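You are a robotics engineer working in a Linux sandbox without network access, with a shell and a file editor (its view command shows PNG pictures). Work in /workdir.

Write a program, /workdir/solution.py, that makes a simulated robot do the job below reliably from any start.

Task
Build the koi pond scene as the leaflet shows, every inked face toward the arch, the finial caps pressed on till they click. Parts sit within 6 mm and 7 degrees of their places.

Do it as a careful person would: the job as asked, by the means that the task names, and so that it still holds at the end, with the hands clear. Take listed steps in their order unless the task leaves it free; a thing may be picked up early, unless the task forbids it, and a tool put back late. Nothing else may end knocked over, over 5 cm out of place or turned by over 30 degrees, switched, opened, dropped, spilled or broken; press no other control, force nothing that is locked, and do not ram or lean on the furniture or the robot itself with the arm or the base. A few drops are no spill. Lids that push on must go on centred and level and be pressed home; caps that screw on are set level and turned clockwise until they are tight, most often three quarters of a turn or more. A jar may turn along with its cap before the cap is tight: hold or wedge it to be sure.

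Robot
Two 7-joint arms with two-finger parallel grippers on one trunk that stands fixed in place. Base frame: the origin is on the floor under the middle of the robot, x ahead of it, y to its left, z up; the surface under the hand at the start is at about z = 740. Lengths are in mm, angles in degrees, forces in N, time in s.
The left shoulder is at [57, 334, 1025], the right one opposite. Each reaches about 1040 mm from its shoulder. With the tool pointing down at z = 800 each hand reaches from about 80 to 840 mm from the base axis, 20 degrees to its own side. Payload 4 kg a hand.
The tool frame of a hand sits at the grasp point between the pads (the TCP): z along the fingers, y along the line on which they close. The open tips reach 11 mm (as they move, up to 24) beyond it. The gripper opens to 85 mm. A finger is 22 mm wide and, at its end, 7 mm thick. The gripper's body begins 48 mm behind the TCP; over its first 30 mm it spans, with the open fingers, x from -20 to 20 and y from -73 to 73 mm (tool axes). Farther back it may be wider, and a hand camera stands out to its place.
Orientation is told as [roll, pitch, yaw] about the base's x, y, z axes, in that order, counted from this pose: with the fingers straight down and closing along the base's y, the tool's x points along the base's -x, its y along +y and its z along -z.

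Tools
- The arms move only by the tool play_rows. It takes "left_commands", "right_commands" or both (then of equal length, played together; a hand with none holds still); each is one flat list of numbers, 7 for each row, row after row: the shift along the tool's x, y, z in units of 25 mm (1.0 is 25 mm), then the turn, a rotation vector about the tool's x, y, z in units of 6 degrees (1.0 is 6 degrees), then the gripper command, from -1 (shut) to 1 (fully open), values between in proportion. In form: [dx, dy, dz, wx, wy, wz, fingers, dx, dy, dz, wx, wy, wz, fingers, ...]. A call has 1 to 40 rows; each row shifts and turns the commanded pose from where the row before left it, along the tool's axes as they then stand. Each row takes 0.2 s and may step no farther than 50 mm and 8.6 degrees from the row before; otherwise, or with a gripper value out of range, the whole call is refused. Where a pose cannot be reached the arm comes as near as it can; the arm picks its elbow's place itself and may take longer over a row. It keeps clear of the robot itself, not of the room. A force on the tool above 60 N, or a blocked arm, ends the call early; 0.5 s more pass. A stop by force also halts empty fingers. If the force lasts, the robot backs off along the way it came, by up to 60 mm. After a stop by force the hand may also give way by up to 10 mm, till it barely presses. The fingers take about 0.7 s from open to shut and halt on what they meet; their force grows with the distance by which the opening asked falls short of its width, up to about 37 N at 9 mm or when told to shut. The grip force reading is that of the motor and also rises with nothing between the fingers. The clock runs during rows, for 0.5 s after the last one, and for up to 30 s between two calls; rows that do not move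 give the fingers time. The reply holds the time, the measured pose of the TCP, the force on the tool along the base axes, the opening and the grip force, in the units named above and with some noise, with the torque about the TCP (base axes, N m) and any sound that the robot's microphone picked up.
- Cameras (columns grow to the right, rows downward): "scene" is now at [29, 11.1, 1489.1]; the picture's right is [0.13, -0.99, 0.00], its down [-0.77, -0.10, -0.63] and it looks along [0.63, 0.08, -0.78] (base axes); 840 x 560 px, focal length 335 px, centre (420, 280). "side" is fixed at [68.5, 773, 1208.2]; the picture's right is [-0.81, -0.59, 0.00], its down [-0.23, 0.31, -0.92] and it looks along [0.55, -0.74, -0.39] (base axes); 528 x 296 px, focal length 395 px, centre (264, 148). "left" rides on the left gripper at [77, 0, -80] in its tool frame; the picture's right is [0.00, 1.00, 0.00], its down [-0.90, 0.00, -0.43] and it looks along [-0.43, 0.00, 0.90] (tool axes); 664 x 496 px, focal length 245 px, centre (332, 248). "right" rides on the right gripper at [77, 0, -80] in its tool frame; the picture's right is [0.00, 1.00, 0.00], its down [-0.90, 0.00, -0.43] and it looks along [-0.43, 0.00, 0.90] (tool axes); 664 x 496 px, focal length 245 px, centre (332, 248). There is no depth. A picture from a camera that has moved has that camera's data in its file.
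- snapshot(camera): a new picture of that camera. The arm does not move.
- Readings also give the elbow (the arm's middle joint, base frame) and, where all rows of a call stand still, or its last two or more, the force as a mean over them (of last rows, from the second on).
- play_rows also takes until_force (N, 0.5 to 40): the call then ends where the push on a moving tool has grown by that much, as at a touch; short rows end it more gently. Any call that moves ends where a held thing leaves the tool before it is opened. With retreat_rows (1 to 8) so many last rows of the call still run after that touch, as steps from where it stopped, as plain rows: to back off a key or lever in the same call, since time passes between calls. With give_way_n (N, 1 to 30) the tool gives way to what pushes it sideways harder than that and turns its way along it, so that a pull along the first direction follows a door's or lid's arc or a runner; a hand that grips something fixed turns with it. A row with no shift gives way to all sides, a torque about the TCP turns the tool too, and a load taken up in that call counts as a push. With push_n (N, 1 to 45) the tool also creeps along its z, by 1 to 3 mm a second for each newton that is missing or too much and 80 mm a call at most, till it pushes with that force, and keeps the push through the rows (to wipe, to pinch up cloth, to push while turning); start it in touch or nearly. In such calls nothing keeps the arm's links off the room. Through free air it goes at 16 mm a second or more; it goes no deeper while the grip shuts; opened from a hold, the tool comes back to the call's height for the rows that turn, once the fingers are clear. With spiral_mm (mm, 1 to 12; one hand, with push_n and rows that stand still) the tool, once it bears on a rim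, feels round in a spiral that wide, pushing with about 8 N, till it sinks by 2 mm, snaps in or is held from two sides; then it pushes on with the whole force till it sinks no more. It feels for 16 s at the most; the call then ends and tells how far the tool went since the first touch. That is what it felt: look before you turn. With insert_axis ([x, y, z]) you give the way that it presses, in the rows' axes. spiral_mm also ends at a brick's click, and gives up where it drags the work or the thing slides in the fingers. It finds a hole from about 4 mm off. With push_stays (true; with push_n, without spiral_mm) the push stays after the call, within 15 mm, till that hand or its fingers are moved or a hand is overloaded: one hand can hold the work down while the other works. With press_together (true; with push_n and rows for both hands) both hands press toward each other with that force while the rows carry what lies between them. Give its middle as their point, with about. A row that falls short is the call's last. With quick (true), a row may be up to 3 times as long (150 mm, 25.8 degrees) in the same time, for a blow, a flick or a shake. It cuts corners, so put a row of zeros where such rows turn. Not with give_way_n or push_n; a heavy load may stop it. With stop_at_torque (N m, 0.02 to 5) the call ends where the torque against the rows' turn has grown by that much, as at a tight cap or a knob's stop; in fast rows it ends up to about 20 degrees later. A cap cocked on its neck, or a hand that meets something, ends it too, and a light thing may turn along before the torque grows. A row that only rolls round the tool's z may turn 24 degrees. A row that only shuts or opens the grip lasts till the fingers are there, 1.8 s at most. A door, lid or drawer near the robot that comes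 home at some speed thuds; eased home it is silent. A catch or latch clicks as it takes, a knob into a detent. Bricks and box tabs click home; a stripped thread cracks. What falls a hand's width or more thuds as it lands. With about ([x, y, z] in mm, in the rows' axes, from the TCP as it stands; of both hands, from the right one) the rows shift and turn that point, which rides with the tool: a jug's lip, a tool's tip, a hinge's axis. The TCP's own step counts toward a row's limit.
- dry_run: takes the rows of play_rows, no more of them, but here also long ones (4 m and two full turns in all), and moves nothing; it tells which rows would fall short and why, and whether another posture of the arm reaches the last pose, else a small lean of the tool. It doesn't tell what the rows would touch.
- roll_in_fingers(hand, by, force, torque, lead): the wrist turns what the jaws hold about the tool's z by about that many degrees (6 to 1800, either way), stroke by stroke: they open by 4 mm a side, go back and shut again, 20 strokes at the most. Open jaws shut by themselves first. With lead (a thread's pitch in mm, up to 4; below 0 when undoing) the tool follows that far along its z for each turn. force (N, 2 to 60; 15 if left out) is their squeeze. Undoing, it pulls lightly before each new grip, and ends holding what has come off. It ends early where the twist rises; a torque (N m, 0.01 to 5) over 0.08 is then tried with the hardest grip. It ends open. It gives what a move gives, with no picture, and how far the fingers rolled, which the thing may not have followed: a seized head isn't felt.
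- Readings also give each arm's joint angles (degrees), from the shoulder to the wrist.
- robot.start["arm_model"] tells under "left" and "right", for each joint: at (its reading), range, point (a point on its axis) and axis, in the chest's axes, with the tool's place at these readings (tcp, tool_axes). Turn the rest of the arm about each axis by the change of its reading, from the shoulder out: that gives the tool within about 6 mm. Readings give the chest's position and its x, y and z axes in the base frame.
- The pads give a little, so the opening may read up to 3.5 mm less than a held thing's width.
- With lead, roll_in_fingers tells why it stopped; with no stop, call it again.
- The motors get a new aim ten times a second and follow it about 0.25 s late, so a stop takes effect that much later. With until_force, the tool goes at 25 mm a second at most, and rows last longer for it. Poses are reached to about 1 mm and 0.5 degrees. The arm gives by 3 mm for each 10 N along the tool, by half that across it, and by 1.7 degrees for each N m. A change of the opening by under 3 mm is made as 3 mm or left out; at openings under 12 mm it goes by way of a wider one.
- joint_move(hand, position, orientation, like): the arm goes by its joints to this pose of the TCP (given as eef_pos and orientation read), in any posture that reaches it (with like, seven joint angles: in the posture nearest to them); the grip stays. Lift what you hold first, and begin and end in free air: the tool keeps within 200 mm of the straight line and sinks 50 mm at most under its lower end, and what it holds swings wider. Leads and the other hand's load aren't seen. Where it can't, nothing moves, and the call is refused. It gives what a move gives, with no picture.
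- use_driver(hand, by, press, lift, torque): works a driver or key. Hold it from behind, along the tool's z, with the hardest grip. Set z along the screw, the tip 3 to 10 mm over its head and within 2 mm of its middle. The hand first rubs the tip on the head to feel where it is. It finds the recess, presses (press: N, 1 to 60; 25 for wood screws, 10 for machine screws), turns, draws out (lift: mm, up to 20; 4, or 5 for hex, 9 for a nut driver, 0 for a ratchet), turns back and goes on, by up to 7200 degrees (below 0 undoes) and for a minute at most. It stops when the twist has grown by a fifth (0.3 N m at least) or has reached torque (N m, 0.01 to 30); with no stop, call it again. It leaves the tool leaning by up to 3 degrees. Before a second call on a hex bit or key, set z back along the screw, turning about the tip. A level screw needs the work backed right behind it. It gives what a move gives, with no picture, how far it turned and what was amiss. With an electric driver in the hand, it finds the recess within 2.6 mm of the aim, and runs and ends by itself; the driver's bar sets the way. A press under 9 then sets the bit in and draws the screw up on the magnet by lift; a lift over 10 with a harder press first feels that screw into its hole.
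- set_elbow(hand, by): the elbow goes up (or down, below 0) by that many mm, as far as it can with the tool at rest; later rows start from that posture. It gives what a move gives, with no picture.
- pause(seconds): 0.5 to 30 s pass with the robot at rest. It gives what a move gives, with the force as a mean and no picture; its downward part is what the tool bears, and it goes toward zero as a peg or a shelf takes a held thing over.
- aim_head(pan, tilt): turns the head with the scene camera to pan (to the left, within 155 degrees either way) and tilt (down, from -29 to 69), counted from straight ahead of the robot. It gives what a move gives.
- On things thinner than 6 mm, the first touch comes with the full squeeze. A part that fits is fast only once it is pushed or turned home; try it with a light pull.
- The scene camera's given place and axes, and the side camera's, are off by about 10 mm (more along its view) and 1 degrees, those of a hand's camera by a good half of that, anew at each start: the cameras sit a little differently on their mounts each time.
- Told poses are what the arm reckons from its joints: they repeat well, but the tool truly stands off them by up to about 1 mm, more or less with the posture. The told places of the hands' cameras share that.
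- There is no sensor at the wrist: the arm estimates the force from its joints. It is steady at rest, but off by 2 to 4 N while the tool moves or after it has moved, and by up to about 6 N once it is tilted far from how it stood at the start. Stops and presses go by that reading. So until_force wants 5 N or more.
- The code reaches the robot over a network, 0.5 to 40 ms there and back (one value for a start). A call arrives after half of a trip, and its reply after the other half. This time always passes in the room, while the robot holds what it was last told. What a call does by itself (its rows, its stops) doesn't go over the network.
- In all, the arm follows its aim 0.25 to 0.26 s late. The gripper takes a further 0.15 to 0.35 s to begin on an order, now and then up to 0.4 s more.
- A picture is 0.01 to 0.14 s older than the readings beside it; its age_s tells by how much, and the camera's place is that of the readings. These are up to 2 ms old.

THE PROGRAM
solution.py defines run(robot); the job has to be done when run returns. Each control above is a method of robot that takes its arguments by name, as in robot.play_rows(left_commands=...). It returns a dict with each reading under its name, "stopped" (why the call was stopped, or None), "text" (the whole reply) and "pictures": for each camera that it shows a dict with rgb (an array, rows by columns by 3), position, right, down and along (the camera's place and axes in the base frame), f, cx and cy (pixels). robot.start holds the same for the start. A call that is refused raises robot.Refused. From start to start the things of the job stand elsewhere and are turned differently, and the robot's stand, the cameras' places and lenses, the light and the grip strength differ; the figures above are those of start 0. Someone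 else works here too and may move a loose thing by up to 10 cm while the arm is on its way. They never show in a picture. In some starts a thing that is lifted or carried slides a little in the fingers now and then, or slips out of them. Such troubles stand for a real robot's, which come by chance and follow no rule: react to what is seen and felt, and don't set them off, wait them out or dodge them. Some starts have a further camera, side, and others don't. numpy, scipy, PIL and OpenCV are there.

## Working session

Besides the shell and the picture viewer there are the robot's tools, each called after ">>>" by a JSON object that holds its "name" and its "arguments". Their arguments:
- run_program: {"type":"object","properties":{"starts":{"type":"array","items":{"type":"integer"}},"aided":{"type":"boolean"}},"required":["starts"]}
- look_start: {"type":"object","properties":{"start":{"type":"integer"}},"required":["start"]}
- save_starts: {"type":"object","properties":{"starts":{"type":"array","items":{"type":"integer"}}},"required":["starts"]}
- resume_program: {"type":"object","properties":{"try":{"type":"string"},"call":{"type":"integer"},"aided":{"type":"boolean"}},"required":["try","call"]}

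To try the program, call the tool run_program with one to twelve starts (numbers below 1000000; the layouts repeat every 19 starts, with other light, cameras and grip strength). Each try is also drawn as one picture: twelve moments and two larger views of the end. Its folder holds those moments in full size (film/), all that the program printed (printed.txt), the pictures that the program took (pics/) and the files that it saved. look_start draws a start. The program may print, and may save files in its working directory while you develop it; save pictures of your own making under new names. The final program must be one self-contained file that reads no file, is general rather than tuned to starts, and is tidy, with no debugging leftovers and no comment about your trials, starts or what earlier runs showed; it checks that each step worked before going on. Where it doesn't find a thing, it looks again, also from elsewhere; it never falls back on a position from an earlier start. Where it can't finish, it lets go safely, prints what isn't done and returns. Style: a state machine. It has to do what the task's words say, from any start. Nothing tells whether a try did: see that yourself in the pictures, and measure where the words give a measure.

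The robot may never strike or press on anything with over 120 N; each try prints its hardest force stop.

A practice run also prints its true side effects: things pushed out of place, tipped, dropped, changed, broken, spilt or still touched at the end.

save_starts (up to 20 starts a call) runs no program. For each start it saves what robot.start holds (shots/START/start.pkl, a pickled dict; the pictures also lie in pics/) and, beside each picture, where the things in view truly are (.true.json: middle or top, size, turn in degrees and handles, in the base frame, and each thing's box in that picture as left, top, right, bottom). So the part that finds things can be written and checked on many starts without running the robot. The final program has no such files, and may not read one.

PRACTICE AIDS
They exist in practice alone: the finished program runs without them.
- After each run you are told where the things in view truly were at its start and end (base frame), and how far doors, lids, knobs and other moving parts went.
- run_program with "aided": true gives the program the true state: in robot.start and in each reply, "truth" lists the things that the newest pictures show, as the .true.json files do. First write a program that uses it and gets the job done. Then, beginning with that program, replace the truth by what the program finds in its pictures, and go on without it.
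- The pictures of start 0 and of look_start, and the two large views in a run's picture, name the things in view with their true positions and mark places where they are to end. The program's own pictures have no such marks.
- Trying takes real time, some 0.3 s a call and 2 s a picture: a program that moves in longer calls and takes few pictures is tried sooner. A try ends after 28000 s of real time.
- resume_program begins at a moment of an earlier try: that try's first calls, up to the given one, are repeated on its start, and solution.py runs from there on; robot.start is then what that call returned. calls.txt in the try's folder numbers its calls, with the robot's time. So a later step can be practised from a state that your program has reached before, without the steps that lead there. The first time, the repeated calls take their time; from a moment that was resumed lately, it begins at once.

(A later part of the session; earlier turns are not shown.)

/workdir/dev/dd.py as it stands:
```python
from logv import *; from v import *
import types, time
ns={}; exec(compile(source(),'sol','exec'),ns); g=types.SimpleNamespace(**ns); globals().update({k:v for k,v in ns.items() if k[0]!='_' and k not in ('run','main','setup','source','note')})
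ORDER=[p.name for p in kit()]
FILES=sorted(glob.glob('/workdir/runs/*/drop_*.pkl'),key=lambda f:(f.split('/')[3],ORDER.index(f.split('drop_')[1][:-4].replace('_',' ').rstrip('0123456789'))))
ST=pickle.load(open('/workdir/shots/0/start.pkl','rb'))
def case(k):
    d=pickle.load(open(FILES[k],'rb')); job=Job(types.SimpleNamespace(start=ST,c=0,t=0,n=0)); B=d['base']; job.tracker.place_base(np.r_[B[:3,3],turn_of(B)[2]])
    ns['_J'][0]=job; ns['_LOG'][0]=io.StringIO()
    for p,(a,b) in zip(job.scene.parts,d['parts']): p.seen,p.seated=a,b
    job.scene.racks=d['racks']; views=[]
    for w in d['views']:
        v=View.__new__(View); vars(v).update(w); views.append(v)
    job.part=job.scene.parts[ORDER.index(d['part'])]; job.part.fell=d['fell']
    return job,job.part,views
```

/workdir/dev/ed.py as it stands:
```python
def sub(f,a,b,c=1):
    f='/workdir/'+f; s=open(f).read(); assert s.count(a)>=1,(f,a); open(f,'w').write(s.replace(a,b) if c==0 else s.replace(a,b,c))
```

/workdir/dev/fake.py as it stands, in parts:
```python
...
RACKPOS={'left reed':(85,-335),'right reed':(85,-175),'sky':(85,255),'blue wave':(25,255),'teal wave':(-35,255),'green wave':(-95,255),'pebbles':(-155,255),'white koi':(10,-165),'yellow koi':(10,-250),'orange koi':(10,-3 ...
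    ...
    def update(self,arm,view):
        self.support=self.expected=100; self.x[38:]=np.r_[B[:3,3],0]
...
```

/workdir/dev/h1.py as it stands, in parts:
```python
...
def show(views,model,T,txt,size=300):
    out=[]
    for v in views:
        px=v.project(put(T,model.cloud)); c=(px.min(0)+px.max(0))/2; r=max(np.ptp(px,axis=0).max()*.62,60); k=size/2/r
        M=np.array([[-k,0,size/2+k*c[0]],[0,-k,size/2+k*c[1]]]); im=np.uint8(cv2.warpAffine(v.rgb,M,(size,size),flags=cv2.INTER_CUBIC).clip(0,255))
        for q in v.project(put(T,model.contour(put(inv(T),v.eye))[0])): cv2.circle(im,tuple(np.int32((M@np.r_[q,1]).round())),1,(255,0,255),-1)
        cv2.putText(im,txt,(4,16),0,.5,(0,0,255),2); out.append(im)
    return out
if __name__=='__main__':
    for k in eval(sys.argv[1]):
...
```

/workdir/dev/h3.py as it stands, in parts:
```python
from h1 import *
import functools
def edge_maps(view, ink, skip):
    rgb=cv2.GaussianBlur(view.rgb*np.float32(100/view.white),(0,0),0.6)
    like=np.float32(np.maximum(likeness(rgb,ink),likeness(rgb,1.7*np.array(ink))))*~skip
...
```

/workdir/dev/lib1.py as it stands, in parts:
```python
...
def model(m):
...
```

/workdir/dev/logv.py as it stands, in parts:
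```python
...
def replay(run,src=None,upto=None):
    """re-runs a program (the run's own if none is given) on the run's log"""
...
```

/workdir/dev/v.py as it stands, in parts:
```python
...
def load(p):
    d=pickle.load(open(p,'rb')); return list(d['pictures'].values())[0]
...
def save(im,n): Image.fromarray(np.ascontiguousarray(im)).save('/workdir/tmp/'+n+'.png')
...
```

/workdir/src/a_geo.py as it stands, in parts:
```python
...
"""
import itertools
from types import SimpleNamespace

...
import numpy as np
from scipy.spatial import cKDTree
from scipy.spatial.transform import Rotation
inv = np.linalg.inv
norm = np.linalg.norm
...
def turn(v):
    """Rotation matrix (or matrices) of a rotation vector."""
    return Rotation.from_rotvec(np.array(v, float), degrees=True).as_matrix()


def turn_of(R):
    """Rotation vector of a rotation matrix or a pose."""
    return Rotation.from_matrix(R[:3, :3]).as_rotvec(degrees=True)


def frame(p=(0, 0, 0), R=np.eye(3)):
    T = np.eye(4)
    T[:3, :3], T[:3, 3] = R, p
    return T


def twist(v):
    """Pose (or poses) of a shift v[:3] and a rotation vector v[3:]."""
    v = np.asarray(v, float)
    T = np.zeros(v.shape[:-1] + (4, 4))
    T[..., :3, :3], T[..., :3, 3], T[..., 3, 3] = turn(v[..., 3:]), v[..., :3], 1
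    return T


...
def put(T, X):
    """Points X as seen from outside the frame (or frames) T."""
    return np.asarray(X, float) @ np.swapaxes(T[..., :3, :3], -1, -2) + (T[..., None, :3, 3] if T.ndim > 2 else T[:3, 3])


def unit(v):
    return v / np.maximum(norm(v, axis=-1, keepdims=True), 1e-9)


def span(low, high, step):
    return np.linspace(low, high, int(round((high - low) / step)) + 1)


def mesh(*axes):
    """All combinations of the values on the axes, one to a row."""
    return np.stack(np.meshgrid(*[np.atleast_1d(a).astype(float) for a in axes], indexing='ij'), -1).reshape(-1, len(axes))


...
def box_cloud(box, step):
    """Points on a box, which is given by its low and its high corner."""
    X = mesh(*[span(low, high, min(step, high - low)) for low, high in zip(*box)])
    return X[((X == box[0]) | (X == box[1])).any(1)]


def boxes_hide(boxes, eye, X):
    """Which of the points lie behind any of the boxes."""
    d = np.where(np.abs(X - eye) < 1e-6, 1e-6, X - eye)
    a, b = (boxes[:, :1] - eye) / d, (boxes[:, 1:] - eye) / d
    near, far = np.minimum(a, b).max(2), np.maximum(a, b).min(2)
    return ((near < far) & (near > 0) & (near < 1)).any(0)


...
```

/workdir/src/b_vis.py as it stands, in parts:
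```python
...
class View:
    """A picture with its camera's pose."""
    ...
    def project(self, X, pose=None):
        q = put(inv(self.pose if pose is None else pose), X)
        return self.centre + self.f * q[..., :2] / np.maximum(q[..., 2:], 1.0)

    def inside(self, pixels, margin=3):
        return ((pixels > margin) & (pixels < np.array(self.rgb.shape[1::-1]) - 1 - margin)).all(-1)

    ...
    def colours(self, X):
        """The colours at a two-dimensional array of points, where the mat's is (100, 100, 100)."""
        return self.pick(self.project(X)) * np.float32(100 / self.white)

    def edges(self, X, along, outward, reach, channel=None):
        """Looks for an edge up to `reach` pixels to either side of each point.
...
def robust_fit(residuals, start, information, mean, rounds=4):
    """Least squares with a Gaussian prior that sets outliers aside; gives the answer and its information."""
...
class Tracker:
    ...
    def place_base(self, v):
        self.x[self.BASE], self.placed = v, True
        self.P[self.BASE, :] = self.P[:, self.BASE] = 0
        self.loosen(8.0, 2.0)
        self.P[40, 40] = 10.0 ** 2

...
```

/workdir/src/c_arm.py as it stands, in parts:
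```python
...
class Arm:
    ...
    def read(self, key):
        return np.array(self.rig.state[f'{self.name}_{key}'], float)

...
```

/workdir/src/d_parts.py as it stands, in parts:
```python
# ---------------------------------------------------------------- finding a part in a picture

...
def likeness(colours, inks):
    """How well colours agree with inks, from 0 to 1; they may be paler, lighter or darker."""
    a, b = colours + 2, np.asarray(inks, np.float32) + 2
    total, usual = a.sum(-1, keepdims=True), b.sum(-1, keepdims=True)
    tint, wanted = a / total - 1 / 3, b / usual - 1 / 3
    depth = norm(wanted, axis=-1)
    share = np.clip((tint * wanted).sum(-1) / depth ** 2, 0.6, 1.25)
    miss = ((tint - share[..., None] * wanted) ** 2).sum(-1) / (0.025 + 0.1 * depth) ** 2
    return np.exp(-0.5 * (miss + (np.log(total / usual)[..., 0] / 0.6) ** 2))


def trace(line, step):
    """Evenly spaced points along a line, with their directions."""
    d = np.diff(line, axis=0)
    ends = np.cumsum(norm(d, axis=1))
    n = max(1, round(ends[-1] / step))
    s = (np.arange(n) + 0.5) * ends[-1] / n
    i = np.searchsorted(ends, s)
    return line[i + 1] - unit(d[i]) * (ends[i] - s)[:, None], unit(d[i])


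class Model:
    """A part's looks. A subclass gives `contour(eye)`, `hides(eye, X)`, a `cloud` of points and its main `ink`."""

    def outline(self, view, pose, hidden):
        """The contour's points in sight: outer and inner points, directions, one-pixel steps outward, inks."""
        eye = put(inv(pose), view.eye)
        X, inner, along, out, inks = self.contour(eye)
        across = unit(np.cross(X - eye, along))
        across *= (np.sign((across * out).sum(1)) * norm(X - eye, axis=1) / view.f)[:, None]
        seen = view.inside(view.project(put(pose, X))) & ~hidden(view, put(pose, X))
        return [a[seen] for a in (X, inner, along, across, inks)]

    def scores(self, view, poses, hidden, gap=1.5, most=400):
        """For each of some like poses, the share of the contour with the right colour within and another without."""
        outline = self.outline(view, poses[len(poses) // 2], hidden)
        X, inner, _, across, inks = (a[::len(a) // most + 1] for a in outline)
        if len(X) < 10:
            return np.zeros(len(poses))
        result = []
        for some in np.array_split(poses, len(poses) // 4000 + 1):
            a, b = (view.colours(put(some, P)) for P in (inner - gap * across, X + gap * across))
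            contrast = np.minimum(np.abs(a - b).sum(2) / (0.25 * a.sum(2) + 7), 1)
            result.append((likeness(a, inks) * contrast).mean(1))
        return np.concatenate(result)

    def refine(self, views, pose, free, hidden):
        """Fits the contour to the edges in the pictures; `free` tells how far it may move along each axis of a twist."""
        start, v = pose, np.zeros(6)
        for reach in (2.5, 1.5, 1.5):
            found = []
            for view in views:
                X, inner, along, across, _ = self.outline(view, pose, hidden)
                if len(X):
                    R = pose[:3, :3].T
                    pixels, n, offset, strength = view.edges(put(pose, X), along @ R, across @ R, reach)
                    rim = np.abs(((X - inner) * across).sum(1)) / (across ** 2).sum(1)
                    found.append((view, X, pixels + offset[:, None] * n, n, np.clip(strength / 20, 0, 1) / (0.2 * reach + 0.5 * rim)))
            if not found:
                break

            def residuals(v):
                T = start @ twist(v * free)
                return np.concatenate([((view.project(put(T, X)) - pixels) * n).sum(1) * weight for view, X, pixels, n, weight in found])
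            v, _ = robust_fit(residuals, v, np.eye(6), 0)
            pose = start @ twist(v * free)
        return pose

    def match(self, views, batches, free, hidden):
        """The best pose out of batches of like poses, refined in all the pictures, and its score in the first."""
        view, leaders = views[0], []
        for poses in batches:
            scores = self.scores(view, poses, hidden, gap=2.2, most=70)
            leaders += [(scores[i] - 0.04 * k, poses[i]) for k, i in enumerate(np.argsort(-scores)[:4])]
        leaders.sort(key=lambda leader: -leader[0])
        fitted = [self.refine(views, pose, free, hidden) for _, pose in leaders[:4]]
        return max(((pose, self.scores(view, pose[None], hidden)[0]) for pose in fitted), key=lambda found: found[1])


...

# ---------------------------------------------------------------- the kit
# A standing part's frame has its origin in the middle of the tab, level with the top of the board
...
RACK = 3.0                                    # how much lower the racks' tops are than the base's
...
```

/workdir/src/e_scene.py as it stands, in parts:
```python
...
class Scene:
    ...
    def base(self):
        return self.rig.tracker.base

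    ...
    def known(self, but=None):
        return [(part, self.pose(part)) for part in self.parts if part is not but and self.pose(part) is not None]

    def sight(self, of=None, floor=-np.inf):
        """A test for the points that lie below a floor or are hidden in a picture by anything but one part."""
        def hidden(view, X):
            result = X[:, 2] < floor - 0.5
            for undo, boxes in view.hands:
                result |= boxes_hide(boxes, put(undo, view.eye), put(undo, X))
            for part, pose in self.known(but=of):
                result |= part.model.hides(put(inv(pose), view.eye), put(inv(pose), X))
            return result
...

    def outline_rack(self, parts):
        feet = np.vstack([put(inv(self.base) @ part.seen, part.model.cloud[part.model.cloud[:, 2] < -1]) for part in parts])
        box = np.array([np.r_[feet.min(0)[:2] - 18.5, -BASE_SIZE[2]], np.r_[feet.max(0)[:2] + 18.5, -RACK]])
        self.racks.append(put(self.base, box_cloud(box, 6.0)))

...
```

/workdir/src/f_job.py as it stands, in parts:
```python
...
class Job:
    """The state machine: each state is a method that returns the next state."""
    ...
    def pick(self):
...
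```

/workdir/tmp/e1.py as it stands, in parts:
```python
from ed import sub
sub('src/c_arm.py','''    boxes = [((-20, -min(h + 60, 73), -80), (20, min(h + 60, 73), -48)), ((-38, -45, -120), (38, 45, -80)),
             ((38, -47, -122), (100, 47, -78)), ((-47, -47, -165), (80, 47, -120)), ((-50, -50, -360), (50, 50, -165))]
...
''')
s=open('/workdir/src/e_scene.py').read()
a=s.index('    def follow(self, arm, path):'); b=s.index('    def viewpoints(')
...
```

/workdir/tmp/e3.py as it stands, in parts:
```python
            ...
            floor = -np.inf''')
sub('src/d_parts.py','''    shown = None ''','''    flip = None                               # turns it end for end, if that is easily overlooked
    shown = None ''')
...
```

```bash
cd /workdir; cp -r src tmp/src_v1; PYTHONPATH=dev python - <<'E'
from ed import sub
s=open('src/c_arm.py').read()
i=s.index('# ---------------------------------------------------------------- finding a part in a picture')
open('src/c_arm.py','w').write(s[:i])
rest=s[i:]
d=open('src/d_parts.py').read()
print(rest[:200], d[:200])
E
```

```text
Traceback (most recent call last):
  File "<stdin>", line 3, in <module>
ValueError: substring not found
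```

```bash
cd /workdir; cp tmp/src_v1/c_arm.py src/c_arm.py; python - <<'E'
s=open('src/d_parts.py').read()
i=s.index('# ---------------------------------------------------------------- the kit')
open('src/d_parts.py','w').write(s[i:])
E
cat > src/d_models.py <<'E'
# ---------------------------------------------------------------- finding a part in pictures

INK = dict(beige=(88, 78, 62), sun=(80, 30, 22), blue=(20, 36, 55), teal=(15, 49, 47), green=(34, 58, 43),
           reed=(28, 46, 22), grey=(37, 36, 32), stalk=(68, 73, 69), white=(85, 80, 75), orange=(86, 42, 16),
           yellow=(88, 68, 17), red=(63, 18, 16), pink=(74, 43, 54), lacquer=(74, 24, 20), peg=(64, 48, 31),
           gold=(74, 56, 14))                 # on an upright face, where the mat is (100, 100, 100)
SKYLIGHT = np.array([0.6, 0.7, 0.88])         # how much lighter a board is where it faces upward
WAYS = np.radians(np.arange(0, 360, 22.5))    # directions in a picture


def likeness(colours, inks):
    """How well colours agree with inks, from 0 to 1; they may be paler, lighter or darker."""
    a, b = colours + 2, np.asarray(inks, np.float32) + 2
    total, usual = a.sum(-1, keepdims=True), b.sum(-1, keepdims=True)
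    tint, wanted = a / total - 1 / 3, b / usual - 1 / 3
    depth = norm(wanted, axis=-1)
    share = np.clip((tint * wanted).sum(-1) / depth ** 2, 0.6, 1.25)
    miss = ((tint - share[..., None] * wanted) ** 2).sum(-1) / (0.025 + 0.1 * depth) ** 2
    return np.exp(-0.5 * (miss + (np.log(total / usual)[..., 0] / 0.6) ** 2))


def moved(image, d):
    """The image with each pixel taken from d farther on."""
    return cv2.warpAffine(image, np.c_[np.eye(2), -d], image.shape[1::-1], borderMode=cv2.BORDER_REPLICATE)


@functools.lru_cache(4)
def contrasts(view):
    """The picture's colours and, for each of the WAYS, where they change along it rather than across it."""
    rgb = cv2.GaussianBlur(view.rgb * np.float32(100 / view.white), (0, 0), 0.6)
    steps = 1.6 * np.c_[np.cos(WAYS), np.sin(WAYS)]
    near = [moved(rgb, -step) for step in steps]
    change = [np.abs(a - near[k - len(WAYS) // 2]).sum(2) for k, a in enumerate(near)]
    return rgb, [np.clip((change[k] - change[k - len(WAYS) // 4]) / (0.2 * a.sum(2) + 7), 0, 1) for k, a in enumerate(near)]


@functools.lru_cache(16)
def borders(view, ink, radius):
    """For each of the WAYS, how well a patch of the ink ends that way within some pixels, from 0 to 3."""
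    rgb, changes = contrasts(view)
    like = np.float32(np.maximum(likeness(rgb, ink), likeness(rgb, ink * (1 + SKYLIGHT))))
    disc = cv2.getStructuringElement(cv2.MORPH_ELLIPSE, (2 * radius + 1,) * 2)
    return [np.uint8(3 * cv2.blur(cv2.dilate(moved(like, -1.9 * np.array([np.cos(way), np.sin(way)])) * change, disc), (radius | 1,) * 2) + 0.5)
            for way, change in zip(WAYS, changes)]


def trace(line, step):
    """Evenly spaced points along a line, with their directions."""
    d = np.diff(line, axis=0)
    ends = np.cumsum(norm(d, axis=1))
    n = max(1, round(ends[-1] / step))
    s = (np.arange(n) + 0.5) * ends[-1] / n
    i = np.searchsorted(ends, s)
    return line[i + 1] - unit(d[i]) * (ends[i] - s)[:, None], unit(d[i])


def attitudes(step, rolls):
    """Rotations that point the z axis every way, each with these turns about it."""
    angles = [(azimuth, tilt, roll) for tilt in span(0, 180, step) for roll in rolls
              for azimuth in np.linspace(0, 360, max(1, round(360 * np.sin(np.radians(tilt)) / step)), endpoint=False)]
    return Rotation.from_euler('ZYZ', angles, degrees=True).as_matrix()


class Model:
    """A part's looks.

    A subclass gives its main `ink`, a `cloud` of points within `low` and `high`, `contour(eye)`,
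    `hides(eye, X)` and `facing(eye)`, which is 1 where it shows in full and 0 where it is seen end on.
    """
    lit = 0                                   # how much of the skylight its face takes

    @property
    def size(self):
        return norm(self.high - self.low)

    @property
    def middle(self):
        return (self.low + self.high) / 2

    def outline(self, view, pose, hidden):
        """The contour's points in sight: outer and inner points, directions, one-pixel steps outward, inks."""
        eye = put(inv(pose), view.eye)
        X, inner, along, out, inks = self.contour(eye)
        across = unit(np.cross(X - eye, along))
        across *= (np.sign((across * out).sum(1)) * norm(X - eye, axis=1) / view.f)[:, None]
        seen = view.inside(view.project(put(pose, X))) & ~hidden(view, put(pose, X))
        return [a[seen] for a in (X, inner, along, across, inks * (1 + self.lit * abs(pose[2, 0]) * SKYLIGHT))]

    def scores(self, view, poses, hidden, gap=1.5, most=400):
        """For each of some like poses, the share of the contour with the right colour within and another without."""
        outline = self.outline(view, poses[len(poses) // 2], hidden)
        X, inner, _, across, inks = (a[::len(a) // most + 1] for a in outline)
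        if len(X) < 10:
            return np.zeros(len(poses))
        result = []
        for some in np.array_split(poses, len(poses) // 4000 + 1):
            a, b = (view.colours(put(some, P)) for P in (inner - gap * across, X + gap * across))
            contrast = np.minimum(np.abs(a - b).sum(2) / (0.25 * a.sum(2) + 7), 1)
            result.append((likeness(a, inks) * contrast).mean(1))
        return np.concatenate(result)

    def agreement(self, views, pose, hidden):
        """A pose's score in several pictures; each counts by how much of the part it shows."""
        eyes = [put(inv(pose), view.eye) for view in views]
        shares = [len(self.outline(view, pose, hidden)[0]) / len(self.contour(eye)[0]) * self.facing(eye - self.middle) for view, eye in zip(views, eyes)]
        return np.dot(shares, [self.scores(view, pose[None], hidden)[0] for view in views]) / max(sum(shares), 0.3 * len(views))

    def refine(self, views, pose, free, hidden):
        """Fits the contour to the edges in the pictures; `free` tells how far it may move along each axis of a twist."""
        start, v = pose, np.zeros(6)
        for reach in (2.5, 1.5, 1.5):
            found = []
            for view in views:
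                X, inner, along, across, _ = self.outline(view, pose, hidden)
                if len(X):
                    R = pose[:3, :3].T
                    pixels, n, offset, strength = view.edges(put(pose, X), along @ R, across @ R, reach)
                    rim = np.abs(((X - inner) * across).sum(1)) / (across ** 2).sum(1)
                    found.append((view, X, pixels + offset[:, None] * n, n, np.clip(strength / 20, 0, 1) / (0.2 * reach + 0.5 * rim)))
            if not found:
                break

            def residuals(v):
                T = start @ twist(v * free)
                return np.concatenate([((view.project(put(T, X)) - pixels) * n).sum(1) * weight for view, X, pixels, n, weight in found])
            v, _ = robust_fit(residuals, v, np.eye(6), 0)
            pose = start @ twist(v * free)
        return pose

    def match(self, views, batches, free, hidden):
        """The best pose out of batches of like poses, refined in all the pictures, and its score in the first."""
        view, leaders = views[0], []
        for poses in batches:
            scores = self.scores(view, poses, hidden, gap=2.2, most=70)
            leaders += [(scores[i] - 0.04 * k, poses[i]) for k, i in enumerate(np.argsort(-scores)[:4])]
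        leaders.sort(key=lambda leader: -leader[0])
        fitted = [self.refine(views, pose, free, hidden) for _, pose in leaders[:4]]
        return max(((pose, self.scores(view, pose[None], hidden)[0]) for pose in fitted), key=lambda found: found[1])

    def sweep(self, views, turns, low, high, step, taken):
        """Tries each rotation at all the places of a grid; gives each one's best pose, the best first.

        The part lies between the corners `low` and `high` in x and y, and so does its lowest point in z.
        `taken` marks in each picture the pixels that belong to other things.
        """
        hull = self.cloud[ConvexHull(self.cloud).vertices] @ turns.transpose(0, 2, 1)
        xs, ys, zs = (np.arange(a, b, step) for a, b in zip(low, high + (0, 0, np.ptp(hull[..., 2], axis=1).max() + 3 * step)))
        grid, strides = mesh(zs, xs, ys)[:, [1, 2, 0]], np.array([len(ys), 1, len(xs) * len(ys)])
        centre, count = (low + high) / 2 + (0, 0, 20), int((high[2] - low[2]) / step + 1) * strides[2]

        @functools.cache
        def volumes(j, ink):
            pixels = views[j].project(grid).reshape(-1, len(ys), 2).astype(np.float32)
            radius = max(1, round(step * views[j].f / norm(views[j].eye - centre)))
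            return [views[j].pick(pixels, image * ~taken[j], cv2.INTER_NEAREST).ravel() for image in borders(views[j], ink, radius)]
        found = []
        for R, corner in zip(turns, hull.min(1)):
            total, expected = np.zeros(count, np.uint8), 0
            for j, view in enumerate(views):
                eye = (view.eye - centre) @ R
                X, _, along, out, inks = self.contour(eye + self.middle)
                n = int(85 / len(views) * self.facing(eye))
                i = ((np.arange(n) + j / len(views)) * len(X) / max(n, 1)).astype(int)
                across = np.cross(along[i], unit(eye))
                d = view.project(centre + (across * np.sign((across * out[i]).sum(1))[:, None]) @ R.T) - view.project(centre)
                ways = np.round(np.arctan2(d[:, 1], d[:, 0]) / WAYS[1]).astype(int)
                offsets = np.round((X[i] @ R.T - corner) / step).clip(0).astype(int) @ strides
                for way, offset, ink in zip(ways.tolist(), offsets.tolist(), inks[i].tolist()):
                    total += volumes(j, tuple(ink))[way][offset:offset + count]
                expected += 1.2 * n
            found.append((total.max() - expected, frame(grid[total.argmax()] - corner, R)))
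        return [pose for _, pose in sorted(found, key=lambda match: -match[0])]

    def seek(self, views, turns, low, high, free, hidden, taken):
        """The pose with one of these rotations, or near one, that agrees best with the pictures, and its score.

        `free` tells along and about which of the room's axes it may be moved for a closer fit.
        """
        step, leaders, fitted = np.clip(self.size / 26, 2, 6), [], []
        for pose in self.sweep(views, turns, low, high, step, taken)[:300]:
            if len(leaders) < 8 and all(norm(put(pose, self.cloud) - put(other, self.cloud), axis=1).max() > 4 * step for other in leaders):
                leaders.append(pose)
        for pose in leaders:
            X = put(pose, self.cloud)
            near = turn(mesh(*[span(-8, 8, 4) if axis else 0 for axis in free[3:]])) @ pose[:3, :3]
            margin = 2 * step * (np.array(free[:3]) > 0)
            pose = self.sweep(views, near, X.min(0) - margin, np.r_[X.max(0)[:2], X[:, 2].min()] + margin, max(step / 2.5, 1.2), taken)[0]
            pose = self.refine(views, pose, np.abs(np.r_[free[:3] @ pose[:3, :3] ** 2, free[3:] @ pose[:3, :3] ** 2]), hidden)
            fitted.append((pose, self.agreement(views, pose, hidden)))
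        return max(fitted, key=lambda found: found[1])


class Flat(Model):
    """A board, 3 mm thick, whose inked face looks along -x; its back is of one colour.

    Its outline and the marks on its face are anticlockwise lines of (y, z), each with the ink that lies within.
    """
    HALF, lit = 1.5, 1

    def __init__(self, ink, outline, marks=()):
        self.ink = INK[ink]
        lines = [(name, np.c_[np.zeros(len(line)), line], k < len(outline)) for k, (name, line) in enumerate(outline + list(marks))]
        self.polygon = np.vstack([line for _, line, rim in lines if rim])
        self.low, self.high = self.polygon.min(0) - (self.HALF, 0, 0), self.polygon.max(0) + (self.HALF, 0, 0)
        self.front, self.back = self.drawing([line for line in lines if line[0]]), self.drawing([(ink, self.polygon, True)])
        self.face = cv2.fillPoly(np.zeros((400, 400), np.uint8), [np.int32(self.polygon[:, 1:].round() + 200)], 1)
        self.shadow = cv2.dilate(self.face, np.ones((5, 5), np.uint8))
        grid = mesh(0, span(-90, 90, 5), span(-15, 130, 5))
        face = np.vstack([grid[self.within(self.face, grid)], trace(self.polygon, 4.0)[0]])
        self.cloud = np.vstack([face - (self.HALF, 0, 0), face + (self.HALF, 0, 0)])

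    def drawing(self, lines):
        """Points on lines, their directions along and outward, their inks, and whether they are on the rim."""
        traced = [(*trace(line, 3.0 if self.size > 150 else 2.0), INK[name], rim) for name, line, rim in lines]
        points, along = (np.vstack([t[k] for t in traced]) for k in (0, 1))
        return points, along, np.cross(along, (1, 0, 0)), *(np.array([t[k] for t in traced for _ in t[0]]) for k in (2, 3))

    @staticmethod
    def within(mask, X):
        i = np.clip(np.round(X[:, 1:]) + 200, 0, 399).astype(int)
        return mask[i[:, 1], i[:, 0]] > 0

    def facing(self, eye):
        return np.sqrt(abs(unit(eye)[0]))

    def hides(self, eye, X):
        behind = (X[:, 0] * eye[0] < 0) & (np.abs(X[:, 0]) > self.HALF + 1)
        t = eye[0] / np.where(behind, eye[0] - X[:, 0], 1)
        return behind & self.within(self.shadow, eye + t[:, None] * (X - eye))

    def contour(self, eye):
        points, along, out, inks, rim = self.front if eye[0] < 0 else self.back
        near = np.array([np.sign(eye[0]) * self.HALF, 0, 0])
        side_shows = rim & (((eye - points) * out).sum(1) > 0)
        return points + np.outer(np.where(side_shows, -1, 1), near), points + near, along, out, inks

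    def pattern(self, view, pose, hidden):
        """How strongly the face that a picture shows is patterned, and how much of it shows."""
        eye = put(inv(pose), view.eye)
        X = mesh(np.sign(eye[0]) * self.HALF, span(-90, 90, 1.5), span(0, 126, 1.5))
        X = put(pose, X[self.within(cv2.erode(self.face, np.ones((9, 9), np.uint8)), X)])
        seen = view.inside(view.project(X)) & ~np.any([hidden(view, X + d) for d in mesh((-4, 4), (-4, 4), (-4, 4))], 0)
        fine, coarse = (cv2.GaussianBlur(view.rgb, (0, 0), blur) for blur in (0.6, 1.3))
        grain = view.pick(view.project(X)[None], np.abs(fine - coarse).sum(2) / (coarse.sum(2) + 30))[0]
        return np.percentile(grain[seen], 96) if seen.any() else 0, seen.mean() * self.facing(eye - self.middle) ** 4


class Solid(Model):
    """A part made of convex bodies about the z axis, each given by its ink and its corners."""

    def __init__(self, *bodies):
        self.bodies = [(INK[ink], np.array(corners, float)) for ink, corners in bodies]
        self.ink = self.bodies[0][0]
        self.boxes = np.array([(corners.min(0), corners.max(0)) for _, corners in self.bodies])
        self.cloud = np.vstack([box_cloud(box, 5.0) if len(corners) == 8 else corners for box, (_, corners) in zip(self.boxes, self.bodies)])
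        self.low, self.high = self.cloud.min(0), self.cloud.max(0)

    def facing(self, eye):
        return (1 - unit(eye)[np.argmax(self.high - self.low)] ** 2) ** 0.25

    def hides(self, eye, X):
        return boxes_hide(self.boxes + [[-1], [1]], eye, X)

    def contour(self, eye):
        axes = np.linalg.svd([self.middle - eye])[2]

        def flat(X):
            q = (X - eye) @ axes.T
            return np.float32(1000 * q[:, 1:] / q[:, :1])
        hulls = [corners[cv2.convexHull(flat(corners), returnPoints=False)[:, 0]] for _, corners in self.bodies]
        pieces = []
        for (ink, corners), hull in zip(self.bodies, hulls):
            X, along = trace(np.vstack([hull, hull[:1]]), np.clip(self.size / 50, 1, 4))
            free = np.ones(len(X), bool)
            for other in (flat(other) for other in hulls if other is not hull):
                free &= [cv2.pointPolygonTest(other, (float(u), float(v)), True) < -4 for u, v in flat(X)]
            out, inner = X - hull.mean(0), X
            if len(corners) == 8:             # a box's face mirrors the room where it is seen at a slant
                arm = (X - corners.mean(0)) * (np.abs(along) < 0.5)
                facing = unit(eye - X) * np.sign(arm)
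                inner = X - 2 * arm * (facing < 0) * (facing.max(1, keepdims=True) < 0.42)
            pieces.append([a[free] for a in (X, inner, along, out, np.tile(ink, (len(X), 1)))])
        return [np.vstack(a) for a in zip(*pieces)]


E
PYTHONPATH=dev python - <<'E'
from ed import sub
sub('src/a_geo.py','import itertools\n','import functools\nimport itertools\n')
sub('src/a_geo.py','import cKDTree','import ConvexHull, cKDTree')
sub('src/e_scene.py','''    def outline_rack(''','''    def taken(self, view, part):
        """The pixels of the known parts that are coloured like this one."""
        mask = np.zeros(view.rgb.shape[:2], np.uint8)
        for other, pose in self.known(but=part):
            if likeness(np.array(other.model.ink), part.model.ink) > 0.2:
                for pixel in view.project(put(pose, (other.model if other is self.held else other.shown).cloud)):
                    cv2.circle(mask, np.int32(pixel.clip(-99, 9999)), 4, 1, -1)
        return mask > 0

    def outline_rack(''')
E
cd dev; cat > h5.py <<'E'
from dd import *
from h1 import show
if __name__=='__main__':
  for k in eval(sys.argv[1]):
    job,part,views=case(k); m=part.model; t0=time.time()
    if k==0: job.scene.parts[0].seen=None
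    r=100+m.size/2; g0=job.scene.ground-5; hid=job.scene.sight(part)
    turns=attitudes(12,span(0,348,12))@turn((0,-90,0)) if isinstance(m,Flat) else attitudes(7,(0,45))
    T,s=m.seek(views,turns,np.r_[part.fell[:2]-r,g0],np.r_[part.fell[:2]+r,g0+34],np.array([4,4,4,4,4,4.]),hid,[job.scene.taken(v,part) for v in views])
    print(k,part.name,'%.1f s'%(time.time()-t0),'%.2f'%s,'nx',T[:3,0].round(2),'low %.1f'%(put(T,m.cloud)[:,2].min()-job.scene.top),[np.round(m.pattern(v,T,hid),3).tolist() for v in views] if isinstance(m,Flat) else '',flush=True)
    pickle.dump((T,s),open('/workdir/tmp/g%d.pkl'%k,'wb'))
E
cat > h6.py <<'E'
from h5 import *
ims=[]
for k in range(20):
    job,part,views=case(k); T,s=pickle.load(open('/workdir/tmp/g%d.pkl'%k,'rb')); ims+=show(views[int(sys.argv[1]):][:1],part.model,T,'%d %s %.2f'%(k,part.name,s))
save(grid(ims,5),'a')
E
export OMP_NUM_THREADS=1 OPENBLAS_NUM_THREADS=1; (python h5.py "range(0,20,2)" & python h5.py "range(1,20,2)"; wait) | sort -n; python h6.py 1
```

```text
0 right reed 6.7 s 0.62 nx [ 0.28  0.01 -0.96] low -3.2 [[0.083, 0.901], [0.06, 0.723], [0.052, 0.555], [0.093, 0.266]]
1 sky 7.8 s 0.72 nx [ 0.39 -0.01  0.92] low -30.1 [[0.005, 0.409], [0.007, 0.409], [0.007, 0.397], [0.021, 0.037]]
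2 orange koi 8.3 s 0.68 nx [1.   0.01 0.01] low 0.1 [[0.119, 0.093], [0.135, 0.073], [0.119, 0.088], [0.08, 0.756]]
3 teal wave 6.3 s 0.89 nx [ 0.4  -0.02 -0.91] low -0.6 [[0.058, 0.986], [0.052, 0.835], [0.067, 0.68], [0.05, 0.693]]
4 yellow koi 8.2 s 0.89 nx [0.01 0.01 1.  ] low -0.3 [[0.005, 0.937], [0.007, 0.62], [0.004, 0.832], [0.009, 0.404]]
5 red koi 8.8 s 0.61 nx [ 1.   -0.    0.01] low -2.8 [[0.207, 0.076], [0.188, 0.05], [0.189, 0.102], [0.128, 0.285]]
6 green wave 6.4 s 0.68 nx [ 0.03  0.   -1.  ] low 2.4 [[0.05, 0.898], [0.053, 0.676], [0.055, 0.681], [0.087, 0.346]]
7 left lily 8.3 s 0.43 nx [-1.   -0.07 -0.07] low -17.0 [[0.126, 0.043], [0.091, 0.029], [0.081, 0.057], [0.145, 0.589]]
8 right lily 8.9 s 0.64 nx [ 0.05  0.2  -0.98] low 0.3 [[0.056, 0.826], [0.064, 0.446], [0.05, 0.848], [0.065, 0.319]]
9 right post 8.8 s 0.59 nx [-0.    0.02 -1.  ] low -20.3 
10 left reed 6.8 s 0.71 nx [ 0.   -0.02  1.  ] low -0.2 [[0.011, 0.991], [0.013, 0.686], [0.012, 0.825], [0.011, 0.585]]
11 blue wave 6.6 s 0.73 nx [-1.    0.01 -0.02] low -5.3 [[0.081, 0.083], [0.077, 0.085], [0.104, 0.054], [0.062, 0.696]]
12 white koi 8.7 s 0.78 nx [ 0.06 -0.52 -0.85] low -19.8 [[0.147, 0.756], [0.047, 0.316], [0.17, 0.347], [0.15, 0.354]]
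13 teal wave 6.6 s 0.86 nx [ 0.81  0.3  -0.51] low -0.6 [[0.045, 0.55], [0.052, 0.245], [0.047, 0.655], [0.04, 0.925]]
14 yellow koi 7.7 s 0.84 nx [ 0.38 -0.22  0.9 ] low -20.7 [[0.012, 0.663], [0.023, 0.337], [0.03, 0.719], [0.022, 0.112]]
15 green wave 6.4 s 0.83 nx [0.08 0.   1.  ] low -2.1 [[0.01, 0.93], [0.01, 0.765], [0.011, 0.629], [0.01, 0.355]]
16 left lily 8.0 s 0.55 nx [-0.13  0.13 -0.98] low -3.6 [[0.044, 0.79], [0.05, 0.542], [0.049, 0.659], [0.0, 0.0]]
17 pebbles 6.0 s 0.64 nx [ 0.14 -0.   -0.99] low -2.5 [[0.074, 0.958], [0.07, 0.775], [0.067, 0.671], [0.067, 0.579]]
18 left post 8.3 s 0.63 nx [ 0.04  0.03 -1.  ] low -3.2 
19 right post 8.1 s 0.56 nx [ 0.02  0.04 -1.  ] low -3.2 
```

View /workdir/tmp/a.png

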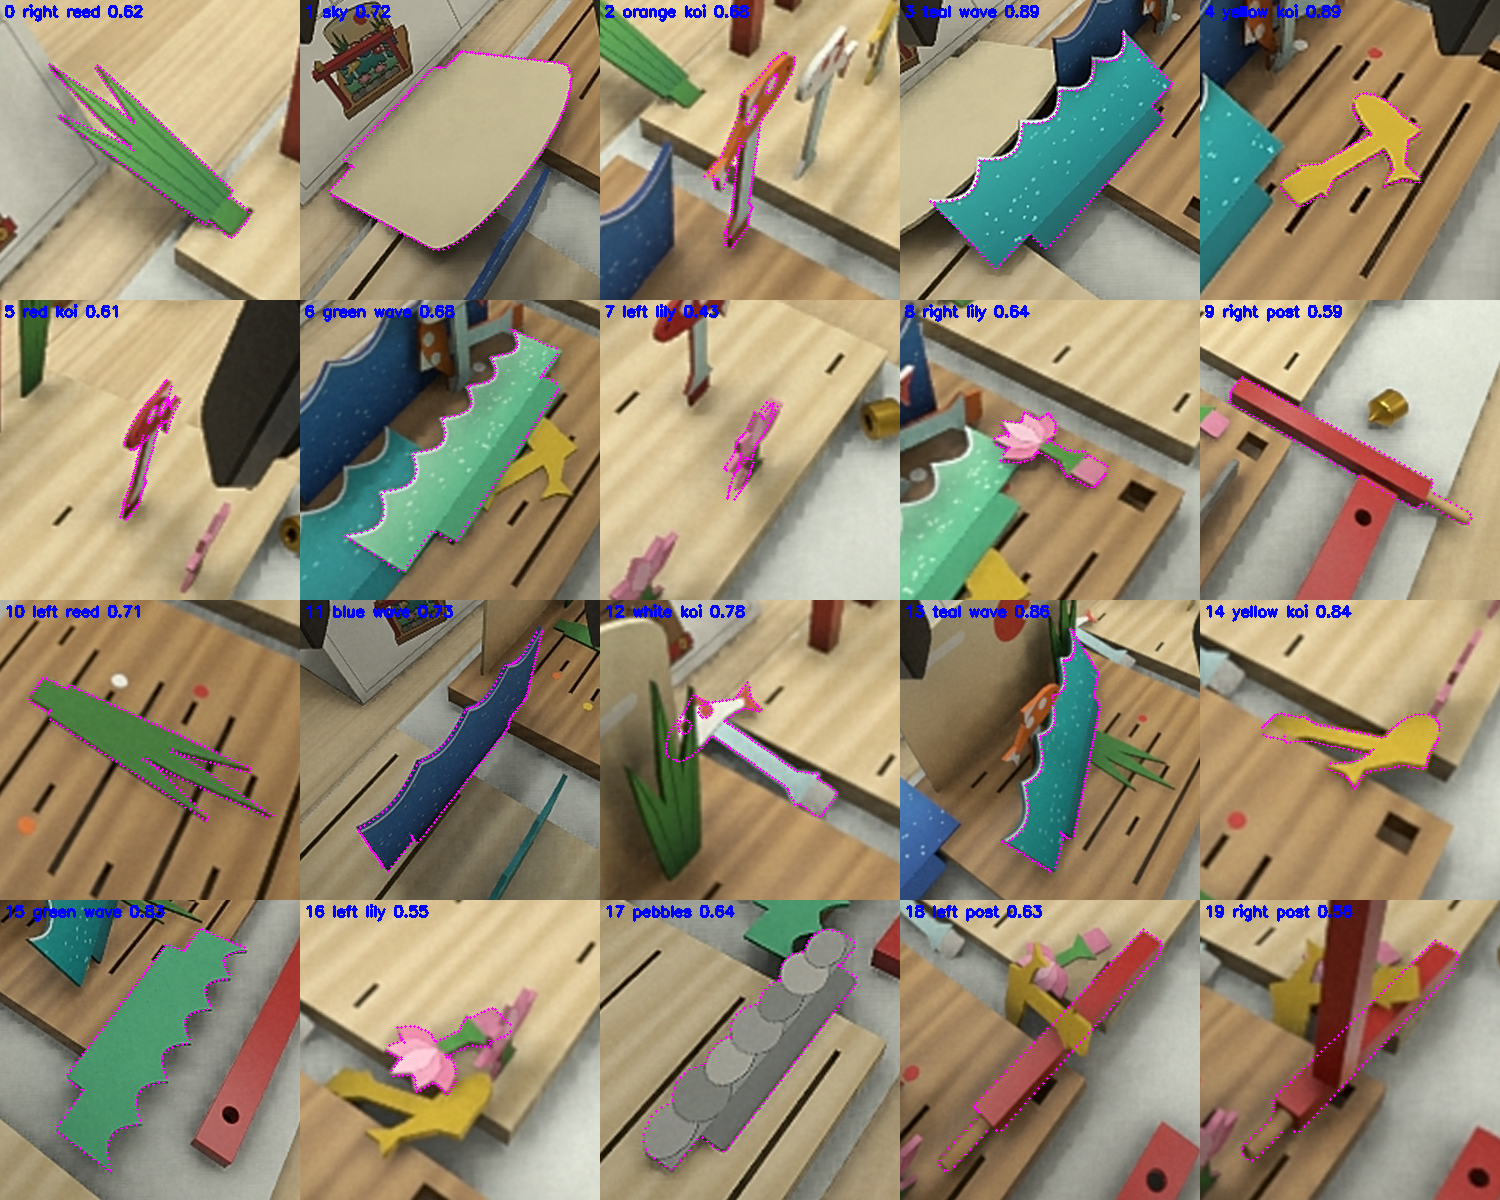

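```bash
cd /workdir/dev; export OMP_NUM_THREADS=1 OPENBLAS_NUM_THREADS=1; cat > sv.py <<'E'
from logv import *
import sys
for run in sys.argv[1:]:
    try:
        ns,views,job=replay(run,upto=73)
        pickle.dump(dict(views=[dict(vars(v)) for v in views],base=job.scene.base),open('/workdir/tmp/s_%s.pkl'%run,'wb')); print(run,len(views),job.scene.base[:3,3])
    except Exception as e: print(run,repr(e))
E
(python sv.py 017_start2 016_start0 015_start9 015_start17 & python sv.py 017_start4 016_start1 015_start12; wait) 2>&1 | tail -20
```

```text
  File "sol", line 1533, in main
  File "sol", line 1110, in run
  File "sol", line 1473, in g
  File "sol", line 1122, in find_base
  File "sol", line 1067, in watch
  File "sol", line 1055, in viewpoints
TypeError: tuple indices must be integers or slices, not NoneType

015_start9 0 [0. 0. 0.]
Traceback (most recent call last):
  File "sol", line 1531, in run
  File "sol", line 1533, in main
  File "sol", line 1110, in run
  File "sol", line 1473, in g
  File "sol", line 1122, in find_base
  File "sol", line 1067, in watch
  File "sol", line 1055, in viewpoints
TypeError: tuple indices must be integers or slices, not NoneType

015_start17 0 [0. 0. 0.]
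```

```bash
cd /workdir/dev; ls ../tmp/s_*; cat >> dd.py <<'E'
def survey(run,f='s_%s'):
    d=pickle.load(open('/workdir/tmp/'+f%run+'.pkl','rb')); job=Job(types.SimpleNamespace(start=ST,c=0,t=0,n=0)); B=d['base']; job.tracker.place_base(np.r_[B[:3,3],turn_of(B)[2]])
    ns['_J'][0]=job; ns['_LOG'][0]=io.StringIO(); views=[]
    for w in d['views']:
        v=View.__new__(View); vars(v).update(w); views.append(v)
    return job,views
E
cat > h7.py <<'E'
from dd import *
from h1 import show
from fake import RACKPOS
ims=[]
for run in sys.argv[1:]:
    job,V=survey(run); S=job.scene; B=S.base
    n=len(V); o=1 if run=='017_start2' else 0
    for side,views in (-1,[V[3],V[2]]),(1,[V[10+o],V[9+o]]):
        for part in [p for p in S.parts if isinstance(p,Cutout) and p.side==side][::-1]:
            t0=time.time(); c=put(B,(0,260*side,-RACK))
            T,s=part.shown.seek(views,B[None,:3,:3],c+(-200,-150,part.shown.low[2]),c+(200,150,part.shown.low[2]),np.array([3,3,0,0,0,0.]),S.sight(part,S.top-RACK),[S.taken(v,part) for v in views])
            part.seen=T; print(run,part.name,'%.2f'%s,(inv(B)@T)[:3,3].round(1),RACKPOS[part.name],'%.1f s'%(time.time()-t0))
    for part in S.parts[15:]:
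        views=[V[3],V[1]] if isinstance(part,Cap) else [V[1],V[0]]; t0=time.time()
        turns=np.array([turn((0,0,a))@part.rests[0][:3,:3] for a in (span(0,345,15) if isinstance(part,Cap) else span(-90,84,6))])
        T,s=part.shown.seek(views,turns,put(B,(-330,-520,-24)),put(B,(300,520,-19)),np.array([3,3,2,0,0,3.]),S.sight(part),[S.taken(v,part) for v in views])
        part.seen=T; print(run,part.name,'%.2f'%s,(inv(B)@T)[:3,3].round(1),'%.1f s'%(time.time()-t0)); ims+=show(views,part.model,T,'%.2f'%s,250)
save(grid(ims,6),'a'+sys.argv[1])
E
export OMP_NUM_THREADS=1 OPENBLAS_NUM_THREADS=1; python h7.py 017_start2 016_start0 > ../tmp/o1 2>&1 & python h7.py 017_start4 016_start1 > ../tmp/o2 2>&1; wait; cat ../tmp/o1 ../tmp/o2
```

```text
../tmp/s_015_start12.pkl
../tmp/s_015_start17.pkl
../tmp/s_015_start9.pkl
../tmp/s_016_start0.pkl
../tmp/s_016_start1.pkl
../tmp/s_017_start2.pkl
../tmp/s_017_start4.pkl
017_start2 right post 0.74 [  82.3 -228.3   -3. ] (85, -228) 1.1 s
017_start2 left post 0.66 [  83.4 -282.1   -3. ] (85, -282) 0.1 s
017_start2 right lily 0.63 [ -66.4 -170.4   -3. ] (-65, -170) 0.6 s
017_start2 left lily 0.66 [ -66.5 -250.3   -3. ] (-65, -250) 0.1 s
017_start2 red koi 0.68 [ -66.8 -334.8   -3. ] (-65, -335) 0.9 s
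017_start2 yellow koi 0.62 [   7.7 -250.2   -3. ] (10, -250) 0.4 s
017_start2 white koi 0.72 [   7.1 -165.3   -3. ] (10, -165) 0.5 s
017_start2 orange koi 0.35 [   5.  -165.5   -3. ] (10, -335) 0.4 s
017_start2 right reed 0.65 [  82.1 -175.1   -3. ] (85, -175) 0.3 s
017_start2 left reed 0.34 [  80.6 -334.    -3. ] (85, -335) 0.1 s
017_start2 pebbles 0.53 [-154.7  254.5   -3. ] (-155, 255) 0.8 s
017_start2 green wave 0.55 [-91.5 256.3  -3. ] (-95, 255) 0.3 s
017_start2 teal wave 0.82 [-34.5 254.6  -3. ] (-35, 255) 0.3 s
017_start2 blue wave 0.81 [ 25.3 254.7  -3. ] (25, 255) 0.3 s
017_start2 sky 0.69 [ 85.  254.6  -3. ] (85, 255) 0.7 s
017_start2 beam 0.70 [-145.9   -2.1  -24.3] 1.0 s
017_start2 left cap 0.86 [-135.3 -184.8  -12.5] 1.2 s
017_start2 right cap 0.86 [ -97.1 -314.8  -13.1] 0.7 s
016_start0 right post 0.82 [  84.9 -227.8   -3. ] (85, -228) 1.0 s
016_start0 left post 0.70 [  86.1 -281.9   -3. ] (85, -282) 0.1 s
016_start0 right lily 0.70 [ -65.6 -169.9   -3. ] (-65, -170) 0.6 s
016_start0 left lily 0.71 [ -64.7 -249.7   -3. ] (-65, -250) 0.1 s
016_start0 red koi 0.36 [   9.6 -164.8   -3. ] (-65, -335) 0.9 s
016_start0 yellow koi 0.66 [   9.5 -250.1   -3. ] (10, -250) 0.4 s
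016_start0 white koi 0.81 [   9.8 -164.8   -3. ] (10, -165) 0.6 s
016_start0 orange koi 0.43 [   7.7 -164.8   -3. ] (10, -335) 0.4 s
016_start0 right reed 0.66 [  84.  -174.8   -3. ] (85, -175) 0.3 s
016_start0 left reed 0.41 [  84.7 -334.7   -3. ] (85, -335) 0.1 s
016_start0 pebbles 0.31 [  4.  233.3  -3. ] (-155, 255) 0.7 s
016_start0 green wave 0.55 [-90.  254.4  -3. ] (-95, 255) 0.3 s
016_start0 teal wave 0.48 [-30.3 255.7  -3. ] (-35, 255) 0.3 s
016_start0 blue wave 0.88 [ 25.8 254.9  -3. ] (25, 255) 0.3 s
016_start0 sky 0.84 [ 85.8 254.8  -3. ] (85, 255) 0.7 s
016_start0 beam 0.71 [-148.3    1.2  -26.5] 1.0 s
016_start0 left cap 0.89 [-121.7 -300.1   -9.7] 1.1 s
016_start0 right cap 0.51 [ 151.6 -459.6   -8. ] 0.7 s
017_start4 right post 0.81 [  85.7 -229.1   -3. ] (85, -228) 1.1 s
017_start4 left post 0.71 [  93.9 -284.    -3. ] (85, -282) 0.1 s
017_start4 right lily 0.60 [ -64.9 -171.1   -3. ] (-65, -170) 0.6 s
017_start4 left lily 0.60 [ -65.  -250.6   -3. ] (-65, -250) 0.1 s
017_start4 red koi 0.60 [ -65.4 -335.9   -3. ] (-65, -335) 0.9 s
017_start4 yellow koi 0.58 [   9.8 -251.2   -3. ] (10, -250) 0.4 s
017_start4 white koi 0.66 [  10.6 -166.1   -3. ] (10, -165) 0.6 s
017_start4 orange koi 0.31 [   5.1 -165.9   -3. ] (10, -335) 0.4 s
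017_start4 right reed 0.63 [  83.9 -175.8   -3. ] (85, -175) 0.3 s
017_start4 left reed 0.38 [  84.1 -335.7   -3. ] (85, -335) 0.1 s
017_start4 pebbles 0.32 [  7.5 232.5  -3. ] (-155, 255) 0.8 s
017_start4 green wave 0.09 [-94.6 313.8  -3. ] (-95, 255) 0.3 s
017_start4 teal wave 0.61 [-33.  255.1  -3. ] (-35, 255) 0.3 s
017_start4 blue wave 0.80 [ 25.9 254.8  -3. ] (25, 255) 0.3 s
017_start4 sky 0.48 [ 85.9 254.6  -3. ] (85, 255) 0.7 s
017_start4 beam 0.67 [-152.3   -2.9  -18.2] 1.1 s
017_start4 left cap 0.79 [-111.3 -231.7   -5.1] 1.2 s
017_start4 right cap 0.71 [-123.  -305.6   -3.9] 0.7 s
016_start1 right post 0.71 [  86.7 -227.7   -3. ] (85, -228) 1.0 s
016_start1 left post 0.62 [  75.5 -280.5   -3. ] (85, -282) 0.1 s
016_start1 right lily 0.51 [ -68.  -170.6   -3. ] (-65, -170) 0.6 s
016_start1 left lily 0.56 [ -67.7 -249.8   -3. ] (-65, -250) 0.1 s
016_start1 red koi 0.17 [  36.7 -140.    -3. ] (-65, -335) 0.9 s
016_start1 yellow koi 0.46 [   5.2 -249.8   -3. ] (10, -250) 0.4 s
016_start1 white koi 0.46 [   3.  -163.9   -3. ] (10, -165) 0.5 s
016_start1 orange koi 0.15 [  13.9 -163.9   -3. ] (10, -335) 0.4 s
016_start1 right reed 0.46 [  83.6 -174.6   -3. ] (85, -175) 0.3 s
016_start1 left reed 0.31 [  78.9 -332.8   -3. ] (85, -335) 0.1 s
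016_start1 pebbles 0.01 [-168.2  487.3   -3. ] (-155, 255) 0.7 s
016_start1 green wave 0.05 [-106.3  420.1   -3. ] (-95, 255) 0.3 s
016_start1 teal wave 0.02 [-36.9 423.   -3. ] (-35, 255) 0.3 s
016_start1 blue wave 0.02 [ 28.7 432.4  -3. ] (25, 255) 0.3 s
016_start1 sky 0.08 [-121.9  341.4   -3. ] (85, 255) 0.3 s
016_start1 beam 0.67 [-166.7  -44.9  -30. ] 1.1 s
016_start1 left cap 0.88 [-140.5 -254.9  -19.4] 1.1 s
016_start1 right cap 0.43 [ 142.6 -451.5   -9.9] 0.7 s
```

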